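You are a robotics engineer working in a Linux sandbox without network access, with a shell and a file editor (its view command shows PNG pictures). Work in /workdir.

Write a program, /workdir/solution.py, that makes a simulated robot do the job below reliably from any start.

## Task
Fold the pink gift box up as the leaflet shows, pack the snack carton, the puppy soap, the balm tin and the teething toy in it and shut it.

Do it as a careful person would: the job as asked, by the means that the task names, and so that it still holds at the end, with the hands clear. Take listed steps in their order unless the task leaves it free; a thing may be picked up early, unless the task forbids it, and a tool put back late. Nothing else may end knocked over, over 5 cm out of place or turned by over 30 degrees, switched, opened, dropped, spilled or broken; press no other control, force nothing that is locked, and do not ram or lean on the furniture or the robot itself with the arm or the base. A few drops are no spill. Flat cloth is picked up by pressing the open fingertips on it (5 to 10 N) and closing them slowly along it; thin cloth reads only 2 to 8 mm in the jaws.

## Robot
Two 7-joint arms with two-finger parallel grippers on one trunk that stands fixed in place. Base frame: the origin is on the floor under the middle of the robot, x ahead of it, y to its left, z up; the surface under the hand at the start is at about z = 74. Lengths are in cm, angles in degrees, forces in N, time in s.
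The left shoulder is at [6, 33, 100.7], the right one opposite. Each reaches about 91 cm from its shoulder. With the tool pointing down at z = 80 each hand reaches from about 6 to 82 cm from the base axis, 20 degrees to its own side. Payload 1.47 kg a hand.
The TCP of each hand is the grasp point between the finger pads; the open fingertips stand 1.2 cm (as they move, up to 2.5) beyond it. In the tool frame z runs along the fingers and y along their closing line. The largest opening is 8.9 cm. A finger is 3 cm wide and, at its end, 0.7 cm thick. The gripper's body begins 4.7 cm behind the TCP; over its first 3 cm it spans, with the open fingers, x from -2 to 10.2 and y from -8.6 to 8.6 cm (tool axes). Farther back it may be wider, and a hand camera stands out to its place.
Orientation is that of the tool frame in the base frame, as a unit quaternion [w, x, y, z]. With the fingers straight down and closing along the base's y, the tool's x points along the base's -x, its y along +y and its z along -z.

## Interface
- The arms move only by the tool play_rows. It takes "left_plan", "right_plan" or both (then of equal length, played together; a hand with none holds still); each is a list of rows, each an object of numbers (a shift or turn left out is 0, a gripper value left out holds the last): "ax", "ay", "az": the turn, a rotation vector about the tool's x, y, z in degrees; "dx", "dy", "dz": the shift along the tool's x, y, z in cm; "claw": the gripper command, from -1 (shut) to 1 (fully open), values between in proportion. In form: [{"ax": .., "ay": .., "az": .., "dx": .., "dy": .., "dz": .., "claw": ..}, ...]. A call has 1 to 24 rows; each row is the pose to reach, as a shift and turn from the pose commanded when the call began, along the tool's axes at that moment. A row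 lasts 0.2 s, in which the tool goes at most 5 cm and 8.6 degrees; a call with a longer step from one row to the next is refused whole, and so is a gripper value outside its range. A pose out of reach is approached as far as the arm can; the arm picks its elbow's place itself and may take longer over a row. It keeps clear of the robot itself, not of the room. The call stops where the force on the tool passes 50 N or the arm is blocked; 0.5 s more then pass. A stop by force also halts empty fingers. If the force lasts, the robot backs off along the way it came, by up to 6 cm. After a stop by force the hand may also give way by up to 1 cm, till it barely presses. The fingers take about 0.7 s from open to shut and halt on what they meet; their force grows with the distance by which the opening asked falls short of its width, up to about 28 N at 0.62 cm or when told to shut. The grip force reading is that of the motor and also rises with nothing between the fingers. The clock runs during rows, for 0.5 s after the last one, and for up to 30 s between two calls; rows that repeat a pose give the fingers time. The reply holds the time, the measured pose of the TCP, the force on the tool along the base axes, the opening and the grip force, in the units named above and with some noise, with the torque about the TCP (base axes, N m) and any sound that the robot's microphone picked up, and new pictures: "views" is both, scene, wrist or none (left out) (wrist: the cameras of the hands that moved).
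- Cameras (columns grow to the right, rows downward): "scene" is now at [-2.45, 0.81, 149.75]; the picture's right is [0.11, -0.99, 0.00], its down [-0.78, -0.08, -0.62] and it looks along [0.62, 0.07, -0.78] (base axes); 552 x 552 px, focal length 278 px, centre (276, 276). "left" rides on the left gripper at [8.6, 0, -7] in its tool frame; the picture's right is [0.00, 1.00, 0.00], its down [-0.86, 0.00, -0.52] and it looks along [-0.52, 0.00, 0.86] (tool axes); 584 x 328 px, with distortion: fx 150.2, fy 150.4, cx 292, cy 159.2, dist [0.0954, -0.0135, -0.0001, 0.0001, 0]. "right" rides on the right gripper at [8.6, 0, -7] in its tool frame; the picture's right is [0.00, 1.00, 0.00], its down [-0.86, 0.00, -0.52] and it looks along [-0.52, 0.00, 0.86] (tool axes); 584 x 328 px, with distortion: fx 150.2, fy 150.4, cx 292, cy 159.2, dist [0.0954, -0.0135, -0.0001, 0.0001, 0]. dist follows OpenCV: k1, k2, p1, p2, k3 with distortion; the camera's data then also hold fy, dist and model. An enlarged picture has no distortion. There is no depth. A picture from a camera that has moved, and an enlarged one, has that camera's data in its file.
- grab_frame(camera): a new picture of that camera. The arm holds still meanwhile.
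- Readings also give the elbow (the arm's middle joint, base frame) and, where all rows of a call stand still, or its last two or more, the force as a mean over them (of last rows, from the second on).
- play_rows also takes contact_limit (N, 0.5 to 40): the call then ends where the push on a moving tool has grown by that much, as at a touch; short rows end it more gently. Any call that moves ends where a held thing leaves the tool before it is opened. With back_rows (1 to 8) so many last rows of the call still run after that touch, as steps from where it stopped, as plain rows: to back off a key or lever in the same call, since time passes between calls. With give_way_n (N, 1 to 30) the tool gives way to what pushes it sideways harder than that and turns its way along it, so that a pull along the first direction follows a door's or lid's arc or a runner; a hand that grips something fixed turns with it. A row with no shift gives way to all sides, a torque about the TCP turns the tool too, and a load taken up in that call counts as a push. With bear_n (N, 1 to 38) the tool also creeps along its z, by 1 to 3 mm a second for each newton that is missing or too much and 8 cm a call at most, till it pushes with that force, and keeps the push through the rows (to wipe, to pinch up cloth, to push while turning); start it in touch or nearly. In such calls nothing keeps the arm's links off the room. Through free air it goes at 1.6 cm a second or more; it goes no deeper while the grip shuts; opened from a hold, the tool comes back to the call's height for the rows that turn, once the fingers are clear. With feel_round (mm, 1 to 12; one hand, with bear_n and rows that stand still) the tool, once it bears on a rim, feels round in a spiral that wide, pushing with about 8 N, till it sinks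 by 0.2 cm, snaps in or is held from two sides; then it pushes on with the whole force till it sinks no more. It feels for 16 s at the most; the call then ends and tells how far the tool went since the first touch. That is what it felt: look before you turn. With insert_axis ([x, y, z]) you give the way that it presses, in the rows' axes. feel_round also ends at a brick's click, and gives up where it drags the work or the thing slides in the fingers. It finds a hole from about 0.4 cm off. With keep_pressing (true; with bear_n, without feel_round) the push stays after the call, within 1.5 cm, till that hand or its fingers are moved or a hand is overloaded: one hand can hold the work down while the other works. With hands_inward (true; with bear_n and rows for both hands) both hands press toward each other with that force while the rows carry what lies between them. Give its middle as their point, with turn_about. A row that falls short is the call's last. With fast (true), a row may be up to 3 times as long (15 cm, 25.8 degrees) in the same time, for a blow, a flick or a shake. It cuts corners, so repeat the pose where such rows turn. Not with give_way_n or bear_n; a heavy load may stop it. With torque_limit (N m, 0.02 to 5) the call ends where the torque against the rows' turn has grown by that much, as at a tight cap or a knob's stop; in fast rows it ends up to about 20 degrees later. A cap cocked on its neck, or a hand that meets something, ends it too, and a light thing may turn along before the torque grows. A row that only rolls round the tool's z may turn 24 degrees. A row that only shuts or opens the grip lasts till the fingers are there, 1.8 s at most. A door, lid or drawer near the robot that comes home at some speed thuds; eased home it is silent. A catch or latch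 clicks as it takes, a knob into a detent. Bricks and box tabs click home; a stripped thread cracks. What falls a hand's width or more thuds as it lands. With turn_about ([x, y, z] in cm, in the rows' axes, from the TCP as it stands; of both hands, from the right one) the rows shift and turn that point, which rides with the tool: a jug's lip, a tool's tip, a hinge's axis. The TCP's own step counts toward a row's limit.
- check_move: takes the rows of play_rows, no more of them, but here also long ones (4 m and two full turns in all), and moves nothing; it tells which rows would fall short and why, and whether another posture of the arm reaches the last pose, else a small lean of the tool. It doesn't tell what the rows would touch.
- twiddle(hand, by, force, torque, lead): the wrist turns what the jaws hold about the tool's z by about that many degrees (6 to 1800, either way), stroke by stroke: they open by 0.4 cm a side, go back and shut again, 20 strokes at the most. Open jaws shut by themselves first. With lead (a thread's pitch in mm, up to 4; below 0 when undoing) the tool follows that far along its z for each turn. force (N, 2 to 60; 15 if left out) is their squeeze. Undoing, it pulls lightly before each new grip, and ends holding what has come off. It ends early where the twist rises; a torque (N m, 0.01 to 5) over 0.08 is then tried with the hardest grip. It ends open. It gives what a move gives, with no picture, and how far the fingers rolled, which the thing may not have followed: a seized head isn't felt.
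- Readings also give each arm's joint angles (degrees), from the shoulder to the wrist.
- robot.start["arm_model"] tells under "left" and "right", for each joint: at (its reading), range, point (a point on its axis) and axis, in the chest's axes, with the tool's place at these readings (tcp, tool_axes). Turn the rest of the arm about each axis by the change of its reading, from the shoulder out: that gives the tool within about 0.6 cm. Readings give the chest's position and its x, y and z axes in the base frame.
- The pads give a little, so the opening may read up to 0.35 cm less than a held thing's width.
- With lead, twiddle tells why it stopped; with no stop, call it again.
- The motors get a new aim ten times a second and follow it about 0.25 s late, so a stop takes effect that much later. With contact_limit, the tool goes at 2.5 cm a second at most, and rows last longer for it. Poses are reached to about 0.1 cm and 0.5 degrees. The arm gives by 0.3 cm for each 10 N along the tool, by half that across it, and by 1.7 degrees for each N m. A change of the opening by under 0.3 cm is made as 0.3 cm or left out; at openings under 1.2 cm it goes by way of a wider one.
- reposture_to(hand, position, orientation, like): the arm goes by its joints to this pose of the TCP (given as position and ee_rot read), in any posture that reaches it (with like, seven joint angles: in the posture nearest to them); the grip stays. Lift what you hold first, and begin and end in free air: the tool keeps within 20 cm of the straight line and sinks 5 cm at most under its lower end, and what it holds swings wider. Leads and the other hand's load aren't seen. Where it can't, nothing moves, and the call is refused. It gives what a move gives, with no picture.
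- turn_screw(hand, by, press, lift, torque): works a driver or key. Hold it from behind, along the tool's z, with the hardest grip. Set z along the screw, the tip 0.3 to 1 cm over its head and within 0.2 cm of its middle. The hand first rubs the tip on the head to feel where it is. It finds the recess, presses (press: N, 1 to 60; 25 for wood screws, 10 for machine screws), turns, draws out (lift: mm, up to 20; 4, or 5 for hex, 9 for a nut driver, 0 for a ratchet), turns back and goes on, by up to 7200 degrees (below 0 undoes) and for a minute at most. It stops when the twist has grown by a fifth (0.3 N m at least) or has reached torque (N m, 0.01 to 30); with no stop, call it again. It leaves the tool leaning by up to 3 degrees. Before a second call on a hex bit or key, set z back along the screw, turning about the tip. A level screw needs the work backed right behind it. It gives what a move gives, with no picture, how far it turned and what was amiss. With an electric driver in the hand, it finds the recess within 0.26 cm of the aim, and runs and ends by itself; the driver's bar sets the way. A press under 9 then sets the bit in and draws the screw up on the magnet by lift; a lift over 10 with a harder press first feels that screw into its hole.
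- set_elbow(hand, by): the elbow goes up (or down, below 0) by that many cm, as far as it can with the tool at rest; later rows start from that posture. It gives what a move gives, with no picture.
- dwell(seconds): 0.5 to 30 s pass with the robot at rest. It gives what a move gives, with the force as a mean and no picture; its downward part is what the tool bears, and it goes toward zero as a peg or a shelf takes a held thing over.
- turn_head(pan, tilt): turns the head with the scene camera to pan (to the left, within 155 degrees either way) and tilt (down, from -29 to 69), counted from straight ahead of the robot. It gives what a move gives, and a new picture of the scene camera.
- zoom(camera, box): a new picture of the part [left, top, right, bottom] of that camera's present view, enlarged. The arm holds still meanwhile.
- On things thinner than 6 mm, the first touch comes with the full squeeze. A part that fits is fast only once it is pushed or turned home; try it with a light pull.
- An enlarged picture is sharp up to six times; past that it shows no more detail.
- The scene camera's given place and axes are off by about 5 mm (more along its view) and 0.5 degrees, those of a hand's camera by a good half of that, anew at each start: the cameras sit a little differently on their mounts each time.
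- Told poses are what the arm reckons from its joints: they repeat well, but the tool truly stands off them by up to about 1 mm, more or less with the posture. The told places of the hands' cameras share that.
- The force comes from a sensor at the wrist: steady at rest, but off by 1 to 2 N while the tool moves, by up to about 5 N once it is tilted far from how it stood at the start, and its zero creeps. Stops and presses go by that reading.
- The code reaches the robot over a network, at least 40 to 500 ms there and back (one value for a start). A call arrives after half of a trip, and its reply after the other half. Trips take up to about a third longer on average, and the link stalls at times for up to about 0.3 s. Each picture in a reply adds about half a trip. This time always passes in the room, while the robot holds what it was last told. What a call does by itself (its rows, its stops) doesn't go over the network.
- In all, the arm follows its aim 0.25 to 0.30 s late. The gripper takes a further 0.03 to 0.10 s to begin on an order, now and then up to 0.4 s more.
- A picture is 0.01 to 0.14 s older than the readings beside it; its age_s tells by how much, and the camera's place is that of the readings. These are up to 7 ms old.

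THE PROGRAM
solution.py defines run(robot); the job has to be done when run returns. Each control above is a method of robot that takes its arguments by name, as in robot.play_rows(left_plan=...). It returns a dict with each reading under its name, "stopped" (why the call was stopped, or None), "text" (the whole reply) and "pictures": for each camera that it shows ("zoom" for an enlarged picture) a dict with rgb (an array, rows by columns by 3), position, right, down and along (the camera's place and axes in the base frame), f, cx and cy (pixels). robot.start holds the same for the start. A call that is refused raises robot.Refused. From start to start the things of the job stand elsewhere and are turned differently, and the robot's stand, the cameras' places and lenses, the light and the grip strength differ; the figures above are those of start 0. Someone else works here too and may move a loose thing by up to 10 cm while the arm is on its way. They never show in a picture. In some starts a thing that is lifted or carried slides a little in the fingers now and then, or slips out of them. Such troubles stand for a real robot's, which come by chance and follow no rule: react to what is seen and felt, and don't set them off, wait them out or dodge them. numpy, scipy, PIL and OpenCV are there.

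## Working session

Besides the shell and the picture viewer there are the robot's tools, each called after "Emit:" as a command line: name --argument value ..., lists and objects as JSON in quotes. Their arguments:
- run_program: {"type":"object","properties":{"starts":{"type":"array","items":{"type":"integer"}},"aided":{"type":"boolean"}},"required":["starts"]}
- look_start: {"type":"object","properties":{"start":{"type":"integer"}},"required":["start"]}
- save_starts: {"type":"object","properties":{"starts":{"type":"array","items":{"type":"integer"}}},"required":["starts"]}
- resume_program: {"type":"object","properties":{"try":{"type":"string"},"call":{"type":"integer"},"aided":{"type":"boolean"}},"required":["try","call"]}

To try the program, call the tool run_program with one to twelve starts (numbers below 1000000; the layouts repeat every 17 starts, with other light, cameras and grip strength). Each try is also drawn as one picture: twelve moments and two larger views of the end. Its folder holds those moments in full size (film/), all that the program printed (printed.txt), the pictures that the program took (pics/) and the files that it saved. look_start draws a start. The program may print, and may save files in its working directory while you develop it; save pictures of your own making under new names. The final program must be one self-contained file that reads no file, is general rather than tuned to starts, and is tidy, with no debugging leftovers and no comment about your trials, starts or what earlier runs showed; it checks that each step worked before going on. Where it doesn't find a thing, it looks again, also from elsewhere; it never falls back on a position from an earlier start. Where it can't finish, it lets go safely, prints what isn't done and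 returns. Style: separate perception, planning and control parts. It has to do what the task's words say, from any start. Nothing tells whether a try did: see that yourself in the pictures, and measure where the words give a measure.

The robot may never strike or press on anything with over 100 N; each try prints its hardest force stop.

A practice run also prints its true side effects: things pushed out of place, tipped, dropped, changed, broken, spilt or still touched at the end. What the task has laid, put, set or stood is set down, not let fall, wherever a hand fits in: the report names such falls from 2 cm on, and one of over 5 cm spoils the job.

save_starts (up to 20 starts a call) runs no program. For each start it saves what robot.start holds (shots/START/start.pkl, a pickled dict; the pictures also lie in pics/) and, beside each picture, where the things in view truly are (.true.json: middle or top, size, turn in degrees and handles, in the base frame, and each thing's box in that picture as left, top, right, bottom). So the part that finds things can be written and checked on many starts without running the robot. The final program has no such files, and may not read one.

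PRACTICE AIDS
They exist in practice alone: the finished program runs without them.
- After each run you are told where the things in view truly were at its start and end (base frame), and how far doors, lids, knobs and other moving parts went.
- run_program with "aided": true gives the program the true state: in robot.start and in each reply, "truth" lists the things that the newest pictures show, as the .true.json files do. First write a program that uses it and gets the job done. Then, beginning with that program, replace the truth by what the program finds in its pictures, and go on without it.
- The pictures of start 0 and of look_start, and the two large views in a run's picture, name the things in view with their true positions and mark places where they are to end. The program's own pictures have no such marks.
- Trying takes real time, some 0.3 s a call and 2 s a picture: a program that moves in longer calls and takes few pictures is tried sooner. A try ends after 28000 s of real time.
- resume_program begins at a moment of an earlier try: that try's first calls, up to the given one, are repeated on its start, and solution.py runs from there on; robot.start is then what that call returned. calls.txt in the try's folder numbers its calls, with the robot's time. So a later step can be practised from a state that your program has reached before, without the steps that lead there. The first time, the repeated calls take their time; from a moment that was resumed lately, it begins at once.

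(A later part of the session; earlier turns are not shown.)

Emit:
run_program --starts '[22,39,8,12]' --aided true

```text
start 22: the program ran to its end; ended at 145 s after 36 calls; force stops 0; side effects: gift box is still touched; picture: runs/025_start22/film.png
truly, at the start (base frame, cm): pink gift box middle [55.5, 22.3, 74.1], turned -88.0 degrees; snack carton middle [59.9, -24.0, 75.8], turned -159.0 degrees; pink gift box inside top [55.9, 22.3, 74.3], turned -88.0 degrees; puppy soap middle [65.9, -29.1, 75.7], turned -152.0 degrees; balm tin middle [60.9, -16.2, 75.7], turned -156.0 degrees; teething toy middle [54.9, -11.8, 75.7], turned -151.0 degrees; pink gift box front wall middle [46.7, 21.9, 74.1], turned to 0.0 degrees (shut 90.0, open 0.0); gift goods board middle [60.1, -20.7, 74.6], turned -156.0 degrees; pink gift box right front ear middle [47.3, 10.8, 74.1], turned to -0.0 degrees (shut 90.0, open 0.0); pink gift box left front ear middle [46.4, 33.0, 74.1], turned to -0.0 degrees (shut 90.0, open 0.0); pink gift box right outer wall middle [56.0, 10.6, 74.1], turned to -0.0 degrees (shut 90.0, open 0.0); pink gift box left outer wall middle [55.0, 34.0, 74.1], turned to -0.0 degrees (shut 90.0, open 0.0); pink gift box right inner wall middle [56.3, 4.2, 74.1], turned to 0.0 degrees (shut 90.0, open 0.0); pink gift box right wall top middle [56.1, 7.3, 74.1], turned to 0.0 degrees (shut 90.0, open 0.0); pink gift box left wall top middle [54.9, 37.3, 74.1], turned to 0.0 degrees (shut 90.0, open 0.0); pink gift box back wall middle [64.3, 22.7, 74.1], turned to -0.0 degrees (shut 90.0, open 0.0)
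truly, at the end (base frame, cm): pink gift box middle [45.1, 19.7, 74.1], turned -89.0 degrees; snack carton middle [59.9, -24.0, 75.8], turned -159.0 degrees; pink gift box inside top [45.5, 19.7, 74.3], turned -89.0 degrees; puppy soap middle [65.9, -29.1, 75.7], turned -152.0 degrees; balm tin middle [60.9, -16.2, 75.7], turned -156.0 degrees; teething toy middle [54.9, -11.8, 75.7], turned -151.0 degrees; pink gift box front wall middle [38.3, 19.6, 76.9], turned to 70.8 degrees (shut 90.0, open 0.0); pink gift box right front ear middle [37.8, 8.5, 76.5], turned to -15.3 degrees (shut 90.0, open 0.0); pink gift box back wall middle [53.9, 19.8, 74.1], turned to 0.0 degrees (shut 90.0, open 0.0); pink gift box left outer wall middle [44.9, 31.4, 74.1], turned to 0.0 degrees (shut 90.0, open 0.0); pink gift box left back ear middle [53.6, 30.9, 74.2], turned to 0.0 degrees (shut 90.0, open 0.0); pink gift box right outer wall middle [45.3, 7.9, 74.1], turned to 0.0 degrees (shut 90.0, open 0.0); pink gift box left wall top middle [44.9, 34.6, 74.2], turned to -0.0 degrees (shut 90.0, open 0.0); pink gift box right wall top middle [45.3, 4.7, 74.2], turned to -0.0 degrees (shut 90.0, open 0.0); pink gift box left front ear middle [37.5, 30.6, 76.5], turned to -15.3 degrees (shut 90.0, open 0.0); pink gift box left inner wall middle [44.9, 37.8, 74.2], turned to -0.0 degrees (shut 90.0, open 0.0)
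truly, parts that move: pink gift box front wall turns from 90 (shut) to 0 (open) degrees: 0 at the start, 0 to 147.5 on the way, 70.8 at the end; pink gift box right front ear turns from 90 (shut) to 0 (open) degrees: -0 at the start, -30.7 to -0 on the way, -15.3 at the end; pink gift box left front ear turns from 90 (shut) to 0 (open) degrees: -0 at the start, -30.7 to -0 on the way, -15.3 at the end; pink gift box right outer wall turns from 90 (shut) to 0 (open) degrees: -0 at the start, -0 to -0 on the way, 0 at the end; pink gift box left outer wall turns from 90 (shut) to 0 (open) degrees: -0 at the start, -0 to -0 on the way, 0 at the end; pink gift box right inner wall turns from 90 (shut) to 0 (open) degrees: 0 at the start, 0 to 0 on the way, -0 at the end; pink gift box right wall top turns from 90 (shut) to 0 (open) degrees: 0 at the start, 0 to 0 on the way, -0 at the end; pink gift box left wall top turns from 90 (shut) to 0 (open) degrees: 0 at the start, 0 to 0 on the way, -0 at the end

start 39: the program ran to its end; ended at 140 s after 36 calls; force stops 0; side effects: gift box is still touched; picture: runs/025_start39/film.png
truly, at the start (base frame, cm): pink gift box middle [55.5, 22.3, 74.1], turned -88.0 degrees; snack carton middle [59.9, -24.0, 75.8], turned -159.0 degrees; pink gift box inside top [55.9, 22.3, 74.3], turned -88.0 degrees; puppy soap middle [65.9, -29.1, 75.7], turned -152.0 degrees; balm tin middle [60.9, -16.2, 75.7], turned -156.0 degrees; teething toy middle [54.9, -11.8, 75.7], turned -151.0 degrees; pink gift box right front ear middle [47.3, 10.8, 74.1], turned to -0.0 degrees (shut 90.0, open 0.0); pink gift box front wall middle [46.7, 21.9, 74.1], turned to 0.0 degrees (shut 90.0, open 0.0); pink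 gift box right outer wall middle [56.0, 10.6, 74.1], turned to -0.0 degrees (shut 90.0, open 0.0); pink gift box right wall top middle [56.1, 7.3, 74.1], turned to 0.0 degrees (shut 90.0, open 0.0); pink gift box right inner wall middle [56.3, 4.2, 74.1], turned to 0.0 degrees (shut 90.0, open 0.0); pink gift box right back ear middle [64.6, 11.6, 74.1], turned to 0.0 degrees (shut 90.0, open 0.0); pink gift box left front ear middle [46.4, 33.0, 74.1], turned to -0.0 degrees (shut 90.0, open 0.0); pink gift box back wall middle [64.3, 22.7, 74.1], turned to -0.0 degrees (shut 90.0, open 0.0); pink gift box left outer wall middle [55.0, 34.0, 74.1], turned to -0.0 degrees (shut 90.0, open 0.0); pink gift box left wall top middle [54.9, 37.3, 74.1], turned to 0.0 degrees (shut 90.0, open 0.0)
truly, at the end (base frame, cm): pink gift box middle [45.1, 19.8, 74.1], turned -90.0 degrees; snack carton middle [59.9, -24.0, 75.8], turned -159.0 degrees; pink gift box inside top [45.5, 19.8, 74.3], turned -90.0 degrees; puppy soap middle [65.9, -29.1, 75.7], turned -152.0 degrees; balm tin middle [60.9, -16.2, 75.7], turned -156.0 degrees; teething toy middle [54.9, -11.8, 75.7], turned -151.0 degrees; pink gift box front wall middle [38.3, 19.7, 76.9], turned to 71.7 degrees (shut 90.0, open 0.0); pink gift box right front ear middle [37.5, 8.8, 76.5], turned to -20.1 degrees (shut 90.0, open 0.0); pink gift box back wall middle [53.9, 19.8, 74.1], turned to 0.0 degrees (shut 90.0, open 0.0); pink gift box left outer wall middle [45.1, 31.5, 74.1], turned to 0.0 degrees (shut 90.0, open 0.0); pink gift box right outer wall middle [45.2, 8.0, 74.2], turned to 0.0 degrees (shut 90.0, open 0.0); pink gift box left back ear middle [53.7, 30.9, 74.2], turned to 0.0 degrees (shut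 90.0, open 0.0); pink gift box left wall top middle [45.0, 34.7, 74.2], turned to -0.0 degrees (shut 90.0, open 0.0); pink gift box right wall top middle [45.2, 4.8, 74.2], turned to -0.0 degrees (shut 90.0, open 0.0); pink gift box left front ear middle [37.4, 30.7, 76.5], turned to -20.1 degrees (shut 90.0, open 0.0); pink gift box left inner wall middle [45.0, 37.9, 74.2], turned to -0.0 degrees (shut 90.0, open 0.0)
truly, parts that move: pink gift box right front ear turns from 90 (shut) to 0 (open) degrees: -0 at the start, -38.8 to -0 on the way, -20.1 at the end; pink gift box front wall turns from 90 (shut) to 0 (open) degrees: 0 at the start, 0 to 149.3 on the way, 71.7 at the end; pink gift box right outer wall turns from 90 (shut) to 0 (open) degrees: -0 at the start, -0 to -0 on the way, 0 at the end; pink gift box right wall top turns from 90 (shut) to 0 (open) degrees: 0 at the start, 0 to 0 on the way, -0 at the end; pink gift box right inner wall turns from 90 (shut) to 0 (open) degrees: 0 at the start, 0 to 0 on the way, -0 at the end; pink gift box right back ear turns from 90 (shut) to 0 (open) degrees: 0 at the start, 0 to 0 on the way, 0 at the end; pink gift box left front ear turns from 90 (shut) to 0 (open) degrees: -0 at the start, -38.8 to -0 on the way, -20.1 at the end; pink gift box back wall turns from 90 (shut) to 0 (open) degrees: -0 at the start, -0 to -0 on the way, 0 at the end

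start 8: the program ran to its end; ended at 143 s after 36 calls; force stops 0; side effects: gift box is still touched; picture: runs/025_start8/film.png
truly, at the start (base frame, cm): pink gift box middle [55.8, 30.2, 74.1], turned -82.0 degrees; snack carton middle [62.1, -10.0, 75.8], turned 46.0 degrees; pink gift box inside top [56.2, 30.3, 74.3], turned -82.0 degrees; puppy soap middle [54.5, -8.1, 75.7], turned 53.0 degrees; balm tin middle [64.6, -17.5, 75.7], turned 49.0 degrees; teething toy middle [71.9, -18.9, 75.7], turned 54.0 degrees; pink gift box front wall middle [47.1, 29.1, 74.1], turned to 0.0 degrees (shut 90.0, open 0.0); pink gift box right front ear middle [48.7, 18.1, 74.1], turned to -0.0 degrees (shut 90.0, open 0.0); pink gift box right outer wall middle [57.4, 18.6, 74.1], turned to -0.0 degrees (shut 90.0, open 0.0); pink gift box left front ear middle [45.7, 40.1, 74.1], turned to -0.0 degrees (shut 90.0, open 0.0); pink gift box right wall top middle [57.8, 15.4, 74.1], turned to 0.0 degrees (shut 90.0, open 0.0); pink gift box right inner wall middle [58.2, 12.2, 74.1], turned to 0.0 degrees (shut 90.0, open 0.0); pink gift box left outer wall middle [54.2, 41.9, 74.1], turned to -0.0 degrees (shut 90.0, open 0.0); pink gift box right back ear middle [65.9, 20.4, 74.1], turned to 0.0 degrees (shut 90.0, open 0.0); pink gift box back wall middle [64.5, 31.4, 74.1], turned to -0.0 degrees (shut 90.0, open 0.0); pink gift box left wall top middle [53.8, 45.1, 74.1], turned to 0.0 degrees (shut 90.0, open 0.0)
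truly, at the end (base frame, cm): pink gift box middle [45.7, 18.7, 74.1], turned -89.0 degrees; snack carton middle [62.1, -10.0, 75.8], turned 46.0 degrees; pink gift box inside top [46.1, 18.7, 74.3], turned -89.0 degrees; puppy soap middle [54.5, -8.1, 75.7], turned 53.0 degrees; balm tin middle [64.6, -17.5, 75.7], turned 49.0 degrees; teething toy middle [71.9, -18.9, 75.7], turned 54.0 degrees; pink gift box front wall middle [39.0, 18.6, 76.9], turned to 71.8 degrees (shut 90.0, open 0.0); pink gift box right front ear middle [38.3, 7.6, 76.5], turned to -20.3 degrees (shut 90.0, open 0.0); pink gift box back wall middle [54.6, 18.9, 74.1], turned to 0.0 degrees (shut 90.0, open 0.0); pink gift box left outer wall middle [45.5, 30.4, 74.1], turned to 0.0 degrees (shut 90.0, open 0.0); pink gift box right outer wall middle [46.0, 6.9, 74.1], turned to 0.0 degrees (shut 90.0, open 0.0); pink gift box left back ear middle [54.2, 30.0, 74.2], turned to 0.0 degrees (shut 90.0, open 0.0); pink gift box left wall top middle [45.4, 33.7, 74.2], turned to -0.0 degrees (shut 90.0, open 0.0); pink gift box right wall top middle [46.1, 3.7, 74.2], turned to -0.0 degrees (shut 90.0, open 0.0); pink gift box left front ear middle [37.9, 29.5, 76.5], turned to -20.3 degrees (shut 90.0, open 0.0); pink gift box left inner wall middle [45.4, 36.9, 74.2], turned to -0.0 degrees (shut 90.0, open 0.0)
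truly, parts that move: pink gift box front wall turns from 90 (shut) to 0 (open) degrees: 0 at the start, 0 to 149.4 on the way, 71.8 at the end; pink gift box right front ear turns from 90 (shut) to 0 (open) degrees: -0 at the start, -39.4 to -0 on the way, -20.3 at the end; pink gift box right outer wall turns from 90 (shut) to 0 (open) degrees: -0 at the start, -0 to -0 on the way, 0 at the end; pink gift box left front ear turns from 90 (shut) to 0 (open) degrees: -0 at the start, -39.4 to -0 on the way, -20.3 at the end; pink gift box right wall top turns from 90 (shut) to 0 (open) degrees: 0 at the start, 0 to 0 on the way, -0 at the end; pink gift box right inner wall turns from 90 (shut) to 0 (open) degrees: 0 at the start, 0 to 0 on the way, -0 at the end; pink gift box left outer wall turns from 90 (shut) to 0 (open) degrees: -0 at the start, -0 to -0 on the way, 0 at the end; pink gift box right back ear turns from 90 (shut) to 0 (open) degrees: 0 at the start, 0 to 0 on the way, 0 at the end

start 12: the program ran to its end; ended at 153 s after 35 calls; force stops 0; side effects: gift box is still touched; picture: runs/025_start12/film.png
truly, at the start (base frame, cm): pink gift box middle [57.1, 24.2, 74.1], turned -109.0 degrees; snack carton middle [64.3, -8.5, 75.8], turned 26.0 degrees; pink gift box inside top [57.5, 24.1, 74.3], turned -109.0 degrees; puppy soap middle [57.9, -4.0, 75.7], turned 33.0 degrees; balm tin middle [64.1, -16.4, 75.7], turned 29.0 degrees; teething toy middle [70.5, -20.2, 75.7], turned 34.0 degrees; pink gift box right front ear middle [45.3, 16.5, 74.1], turned to -0.0 degrees (shut 90.0, open 0.0); pink gift box front wall middle [48.8, 27.0, 74.1], turned to 0.0 degrees (shut 90.0, open 0.0); pink gift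 box right outer wall middle [53.3, 13.1, 74.1], turned to -0.0 degrees (shut 90.0, open 0.0); pink gift box right wall top middle [52.3, 10.0, 74.1], turned to 0.0 degrees (shut 90.0, open 0.0); pink gift box right inner wall middle [51.3, 7.0, 74.1], turned to 0.0 degrees (shut 90.0, open 0.0); pink gift box left front ear middle [52.4, 37.5, 74.1], turned to -0.0 degrees (shut 90.0, open 0.0); gift goods board middle [64.5, -11.8, 74.6], turned 29.0 degrees; pink gift box right back ear middle [61.7, 10.9, 74.1], turned to 0.0 degrees (shut 90.0, open 0.0); pink gift box left outer wall middle [60.8, 35.3, 74.1], turned to -0.0 degrees (shut 90.0, open 0.0); pink gift box back wall middle [65.4, 21.4, 74.1], turned to -0.0 degrees (shut 90.0, open 0.0)
truly, at the end (base frame, cm): pink gift box middle [44.7, 20.1, 74.1], turned -93.0 degrees; snack carton middle [64.3, -8.5, 75.8], turned 26.0 degrees; pink gift box inside top [45.1, 20.0, 74.3], turned -93.0 degrees; puppy soap middle [57.9, -4.0, 75.7], turned 33.0 degrees; balm tin middle [64.1, -16.4, 75.7], turned 29.0 degrees; teething toy middle [70.5, -20.2, 75.7], turned 34.0 degrees; pink gift box front wall middle [37.9, 20.4, 76.9], turned to 71.9 degrees (shut 90.0, open 0.0); pink gift box right front ear middle [36.6, 9.5, 76.5], turned to -21.0 degrees (shut 90.0, open 0.0); pink gift box back wall middle [53.5, 19.6, 74.1], turned to 0.0 degrees (shut 90.0, open 0.0); pink gift box left outer wall middle [45.3, 31.8, 74.1], turned to 0.0 degrees (shut 90.0, open 0.0); pink gift box right outer wall middle [44.2, 8.3, 74.1], turned to 0.0 degrees (shut 90.0, open 0.0); pink gift box left back ear middle [53.9, 30.7, 74.2], turned to 0.0 degrees (shut 90.0, open 0.0); pink gift box left wall top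 middle [45.4, 35.0, 74.2], turned to -0.0 degrees (shut 90.0, open 0.0); pink gift box left front ear middle [37.6, 31.3, 76.5], turned to -21.0 degrees (shut 90.0, open 0.0); pink gift box right wall top middle [44.0, 5.1, 74.2], turned to -0.0 degrees (shut 90.0, open 0.0); pink gift box left inner wall middle [45.6, 38.2, 74.2], turned to -0.0 degrees (shut 90.0, open 0.0)
truly, parts that move: pink gift box right front ear turns from 90 (shut) to 0 (open) degrees: -0 at the start, -40.3 to -0 on the way, -21 at the end; pink gift box front wall turns from 90 (shut) to 0 (open) degrees: 0 at the start, 0 to 149.7 on the way, 71.9 at the end; pink gift box right outer wall turns from 90 (shut) to 0 (open) degrees: -0 at the start, -0 to -0 on the way, 0 at the end; pink gift box right wall top turns from 90 (shut) to 0 (open) degrees: 0 at the start, 0 to 0 on the way, -0 at the end; pink gift box right inner wall turns from 90 (shut) to 0 (open) degrees: 0 at the start, 0 to 0 on the way, -0 at the end; pink gift box left front ear turns from 90 (shut) to 0 (open) degrees: -0 at the start, -40.3 to -0 on the way, -21 at the end; pink gift box right back ear turns from 90 (shut) to 0 (open) degrees: 0 at the start, 0 to 0 on the way, 0 at the end; pink gift box left outer wall turns from 90 (shut) to 0 (open) degrees: -0 at the start, -0 to -0 on the way, 0 at the end
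```

```bash
cd /workdir; for r in $(ls -dt runs/*/ | head -4); do echo $r; grep -v "left the tool" $r/log.txt | sed 's/ [0-9.]* [0-9.]* -[0-9]* //; s/fearL=[-0-9]*//; s/^\[[0-9]*\] //' | tr -s ' ' | tr '\n' ';'; echo; done
```

```text
runs/025_start12/
drag [-1. 4.2 10.2];hold [ 0.49 -3.58 28.7 ];30 [ 1.33 -2.43 -3. ] front=27;top [ 0.11 -2.1 2.6 ] front=134;rel 1 [ 0.73 -0.46 0.2 ] front=74;top [ 0.39 -3.58 3. ] front=135;rel 1 [ 0.91 -0.25 0.6 ] front=78 fearR=-1 ;top [ 2.36 -2.98 3.1 ] front=135;rel 30 [ 0.71 -0.16 0.5 ] front=80;top [ 7.31 -9.63 13.8 ] front=145 fearR=-20 ;rel 1 [ 0.83 -0.56 0.4 ] front=86 fearR=-12 ;top [ 5.02 -7.95 11.4 ] front=147 fearR=-27 ;rel 20 [ 1.21 -0.14 0.6 ] front=89 fearR=-21 ;out [1.3 0.07 1.1 ] front=64;low rest [ 0.92 -0.45 0.4 ] front=72;
runs/025_start8/
drag [-3.1 3.3 7.8];hold [-0.49 -5.39 30.7 ];30 [ 1.08 -1.42 -2.9 ] front=25;top [-0.03 -1.6 3.2 ] front=134;rel 1 [0.4 0.19 0.1 ] front=73;top [ 1.36 -2.02 3.7 ] front=135;rel 1 [ 0.41 0.39 -0.2 ] front=77 fearR=-1 ;top [ 0.98 -1.32 2.8 ] front=135;rel 30 [0.71 0.49 0.2 ] front=80;top [ 7.15 -8.93 14.2 ] front=145 fearR=-19 ;rel 1 [0.41 0.29 0.3 ] front=85 fearR=-12 ;top [ 6.99 -6.62 12. ] front=146 fearR=-26 ;rel 20 [0.61 0.39 0.4 ] front=89 fearR=-20 ;out [0.71 0.69 0.1 ] front=62;low rest [ 0.9 0.08 -0.1 ] front=72;
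runs/025_start22/
drag [-1.2 1.8 6.6];hold [ 0.4 -3.8 28. ];30 [-0.6 -1.9 -2.9] front=25;top [-0.4 -1.4 3.2] front=132;rel 1 [0. 0.1 0.2] front=72;top [-0.8 -1.5 3.1] front=134;rel 1 [0. 0. 0.7] front=77;top [-0.9 -2.1 2.9] front=134;rel 30 [-0.3 0.5 0. ] front=80;top [ 5.8 -9. 14. ] front=144 fearR=-18 ;rel 1 [-0.5 -0.1 0.4] front=85 fearR=-11 ;top [ 5.2 -7.2 12.3] front=146 fearR=-24 ;rel 20 [-0.1 0. 0.4] front=88 fearR=-15 ;out [-0.3 0.5 0.7] front=61;low rest [-0.3 -0.1 0.1] front=71;
runs/025_start39/
drag [-0.7 2.4 5.8];hold [-0.2 -3.2 28. ];30 [ 2.7 -3.3 -3.8] front=26;top [ 2.6 -4. 2.2] front=134;rel 1 [ 1.4 -0.6 -0.2] front=73;top [ 1.7 -3.8 3. ] front=135 fearR=-1 ;rel 1 [ 1.2 -0.7 -0.4] front=77;top [ 1.4 -3.8 3.2] front=135;rel 30 [ 1.2 -0.4 -0.6] front=81;top [ 7.5 -8.8 14.2] front=145 fearR=-20 ;rel 1 [ 1.5 -0.4 -0.5] front=85 fearR=-12 ;top [ 6.9 -7. 11.3] front=147 fearR=-27 ;rel 20 [ 1. -0.8 -0.3] front=89 fearR=-20 ;out [ 1.4 -0.1 0. ] front=63;low rest [ 1. -0.5 -0.3] front=72;
```

```bash
cd /workdir && ls && ls dev tmp && cat m
```

```text
__pycache__
dev
m
pics
runs
shots
solution.py
start0
tmp
dev:
e01.py
e02.py
e03.py
e04.py
e05.py
e06.py
e07.py
lib0.py
mk.sh
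model.py
plan.py
st.py

tmp:
a.png
b.png
c.py
c1.py
g.py
k.py
log.txt
m0.png
m1.png
m2.png
mont.py
r.py
r2.py
show.sh
cd /workdir; dev/mk.sh dev/lib0.py dev/model.py dev/plan.py dev/st.py dev/e05.py dev/$1.py
```

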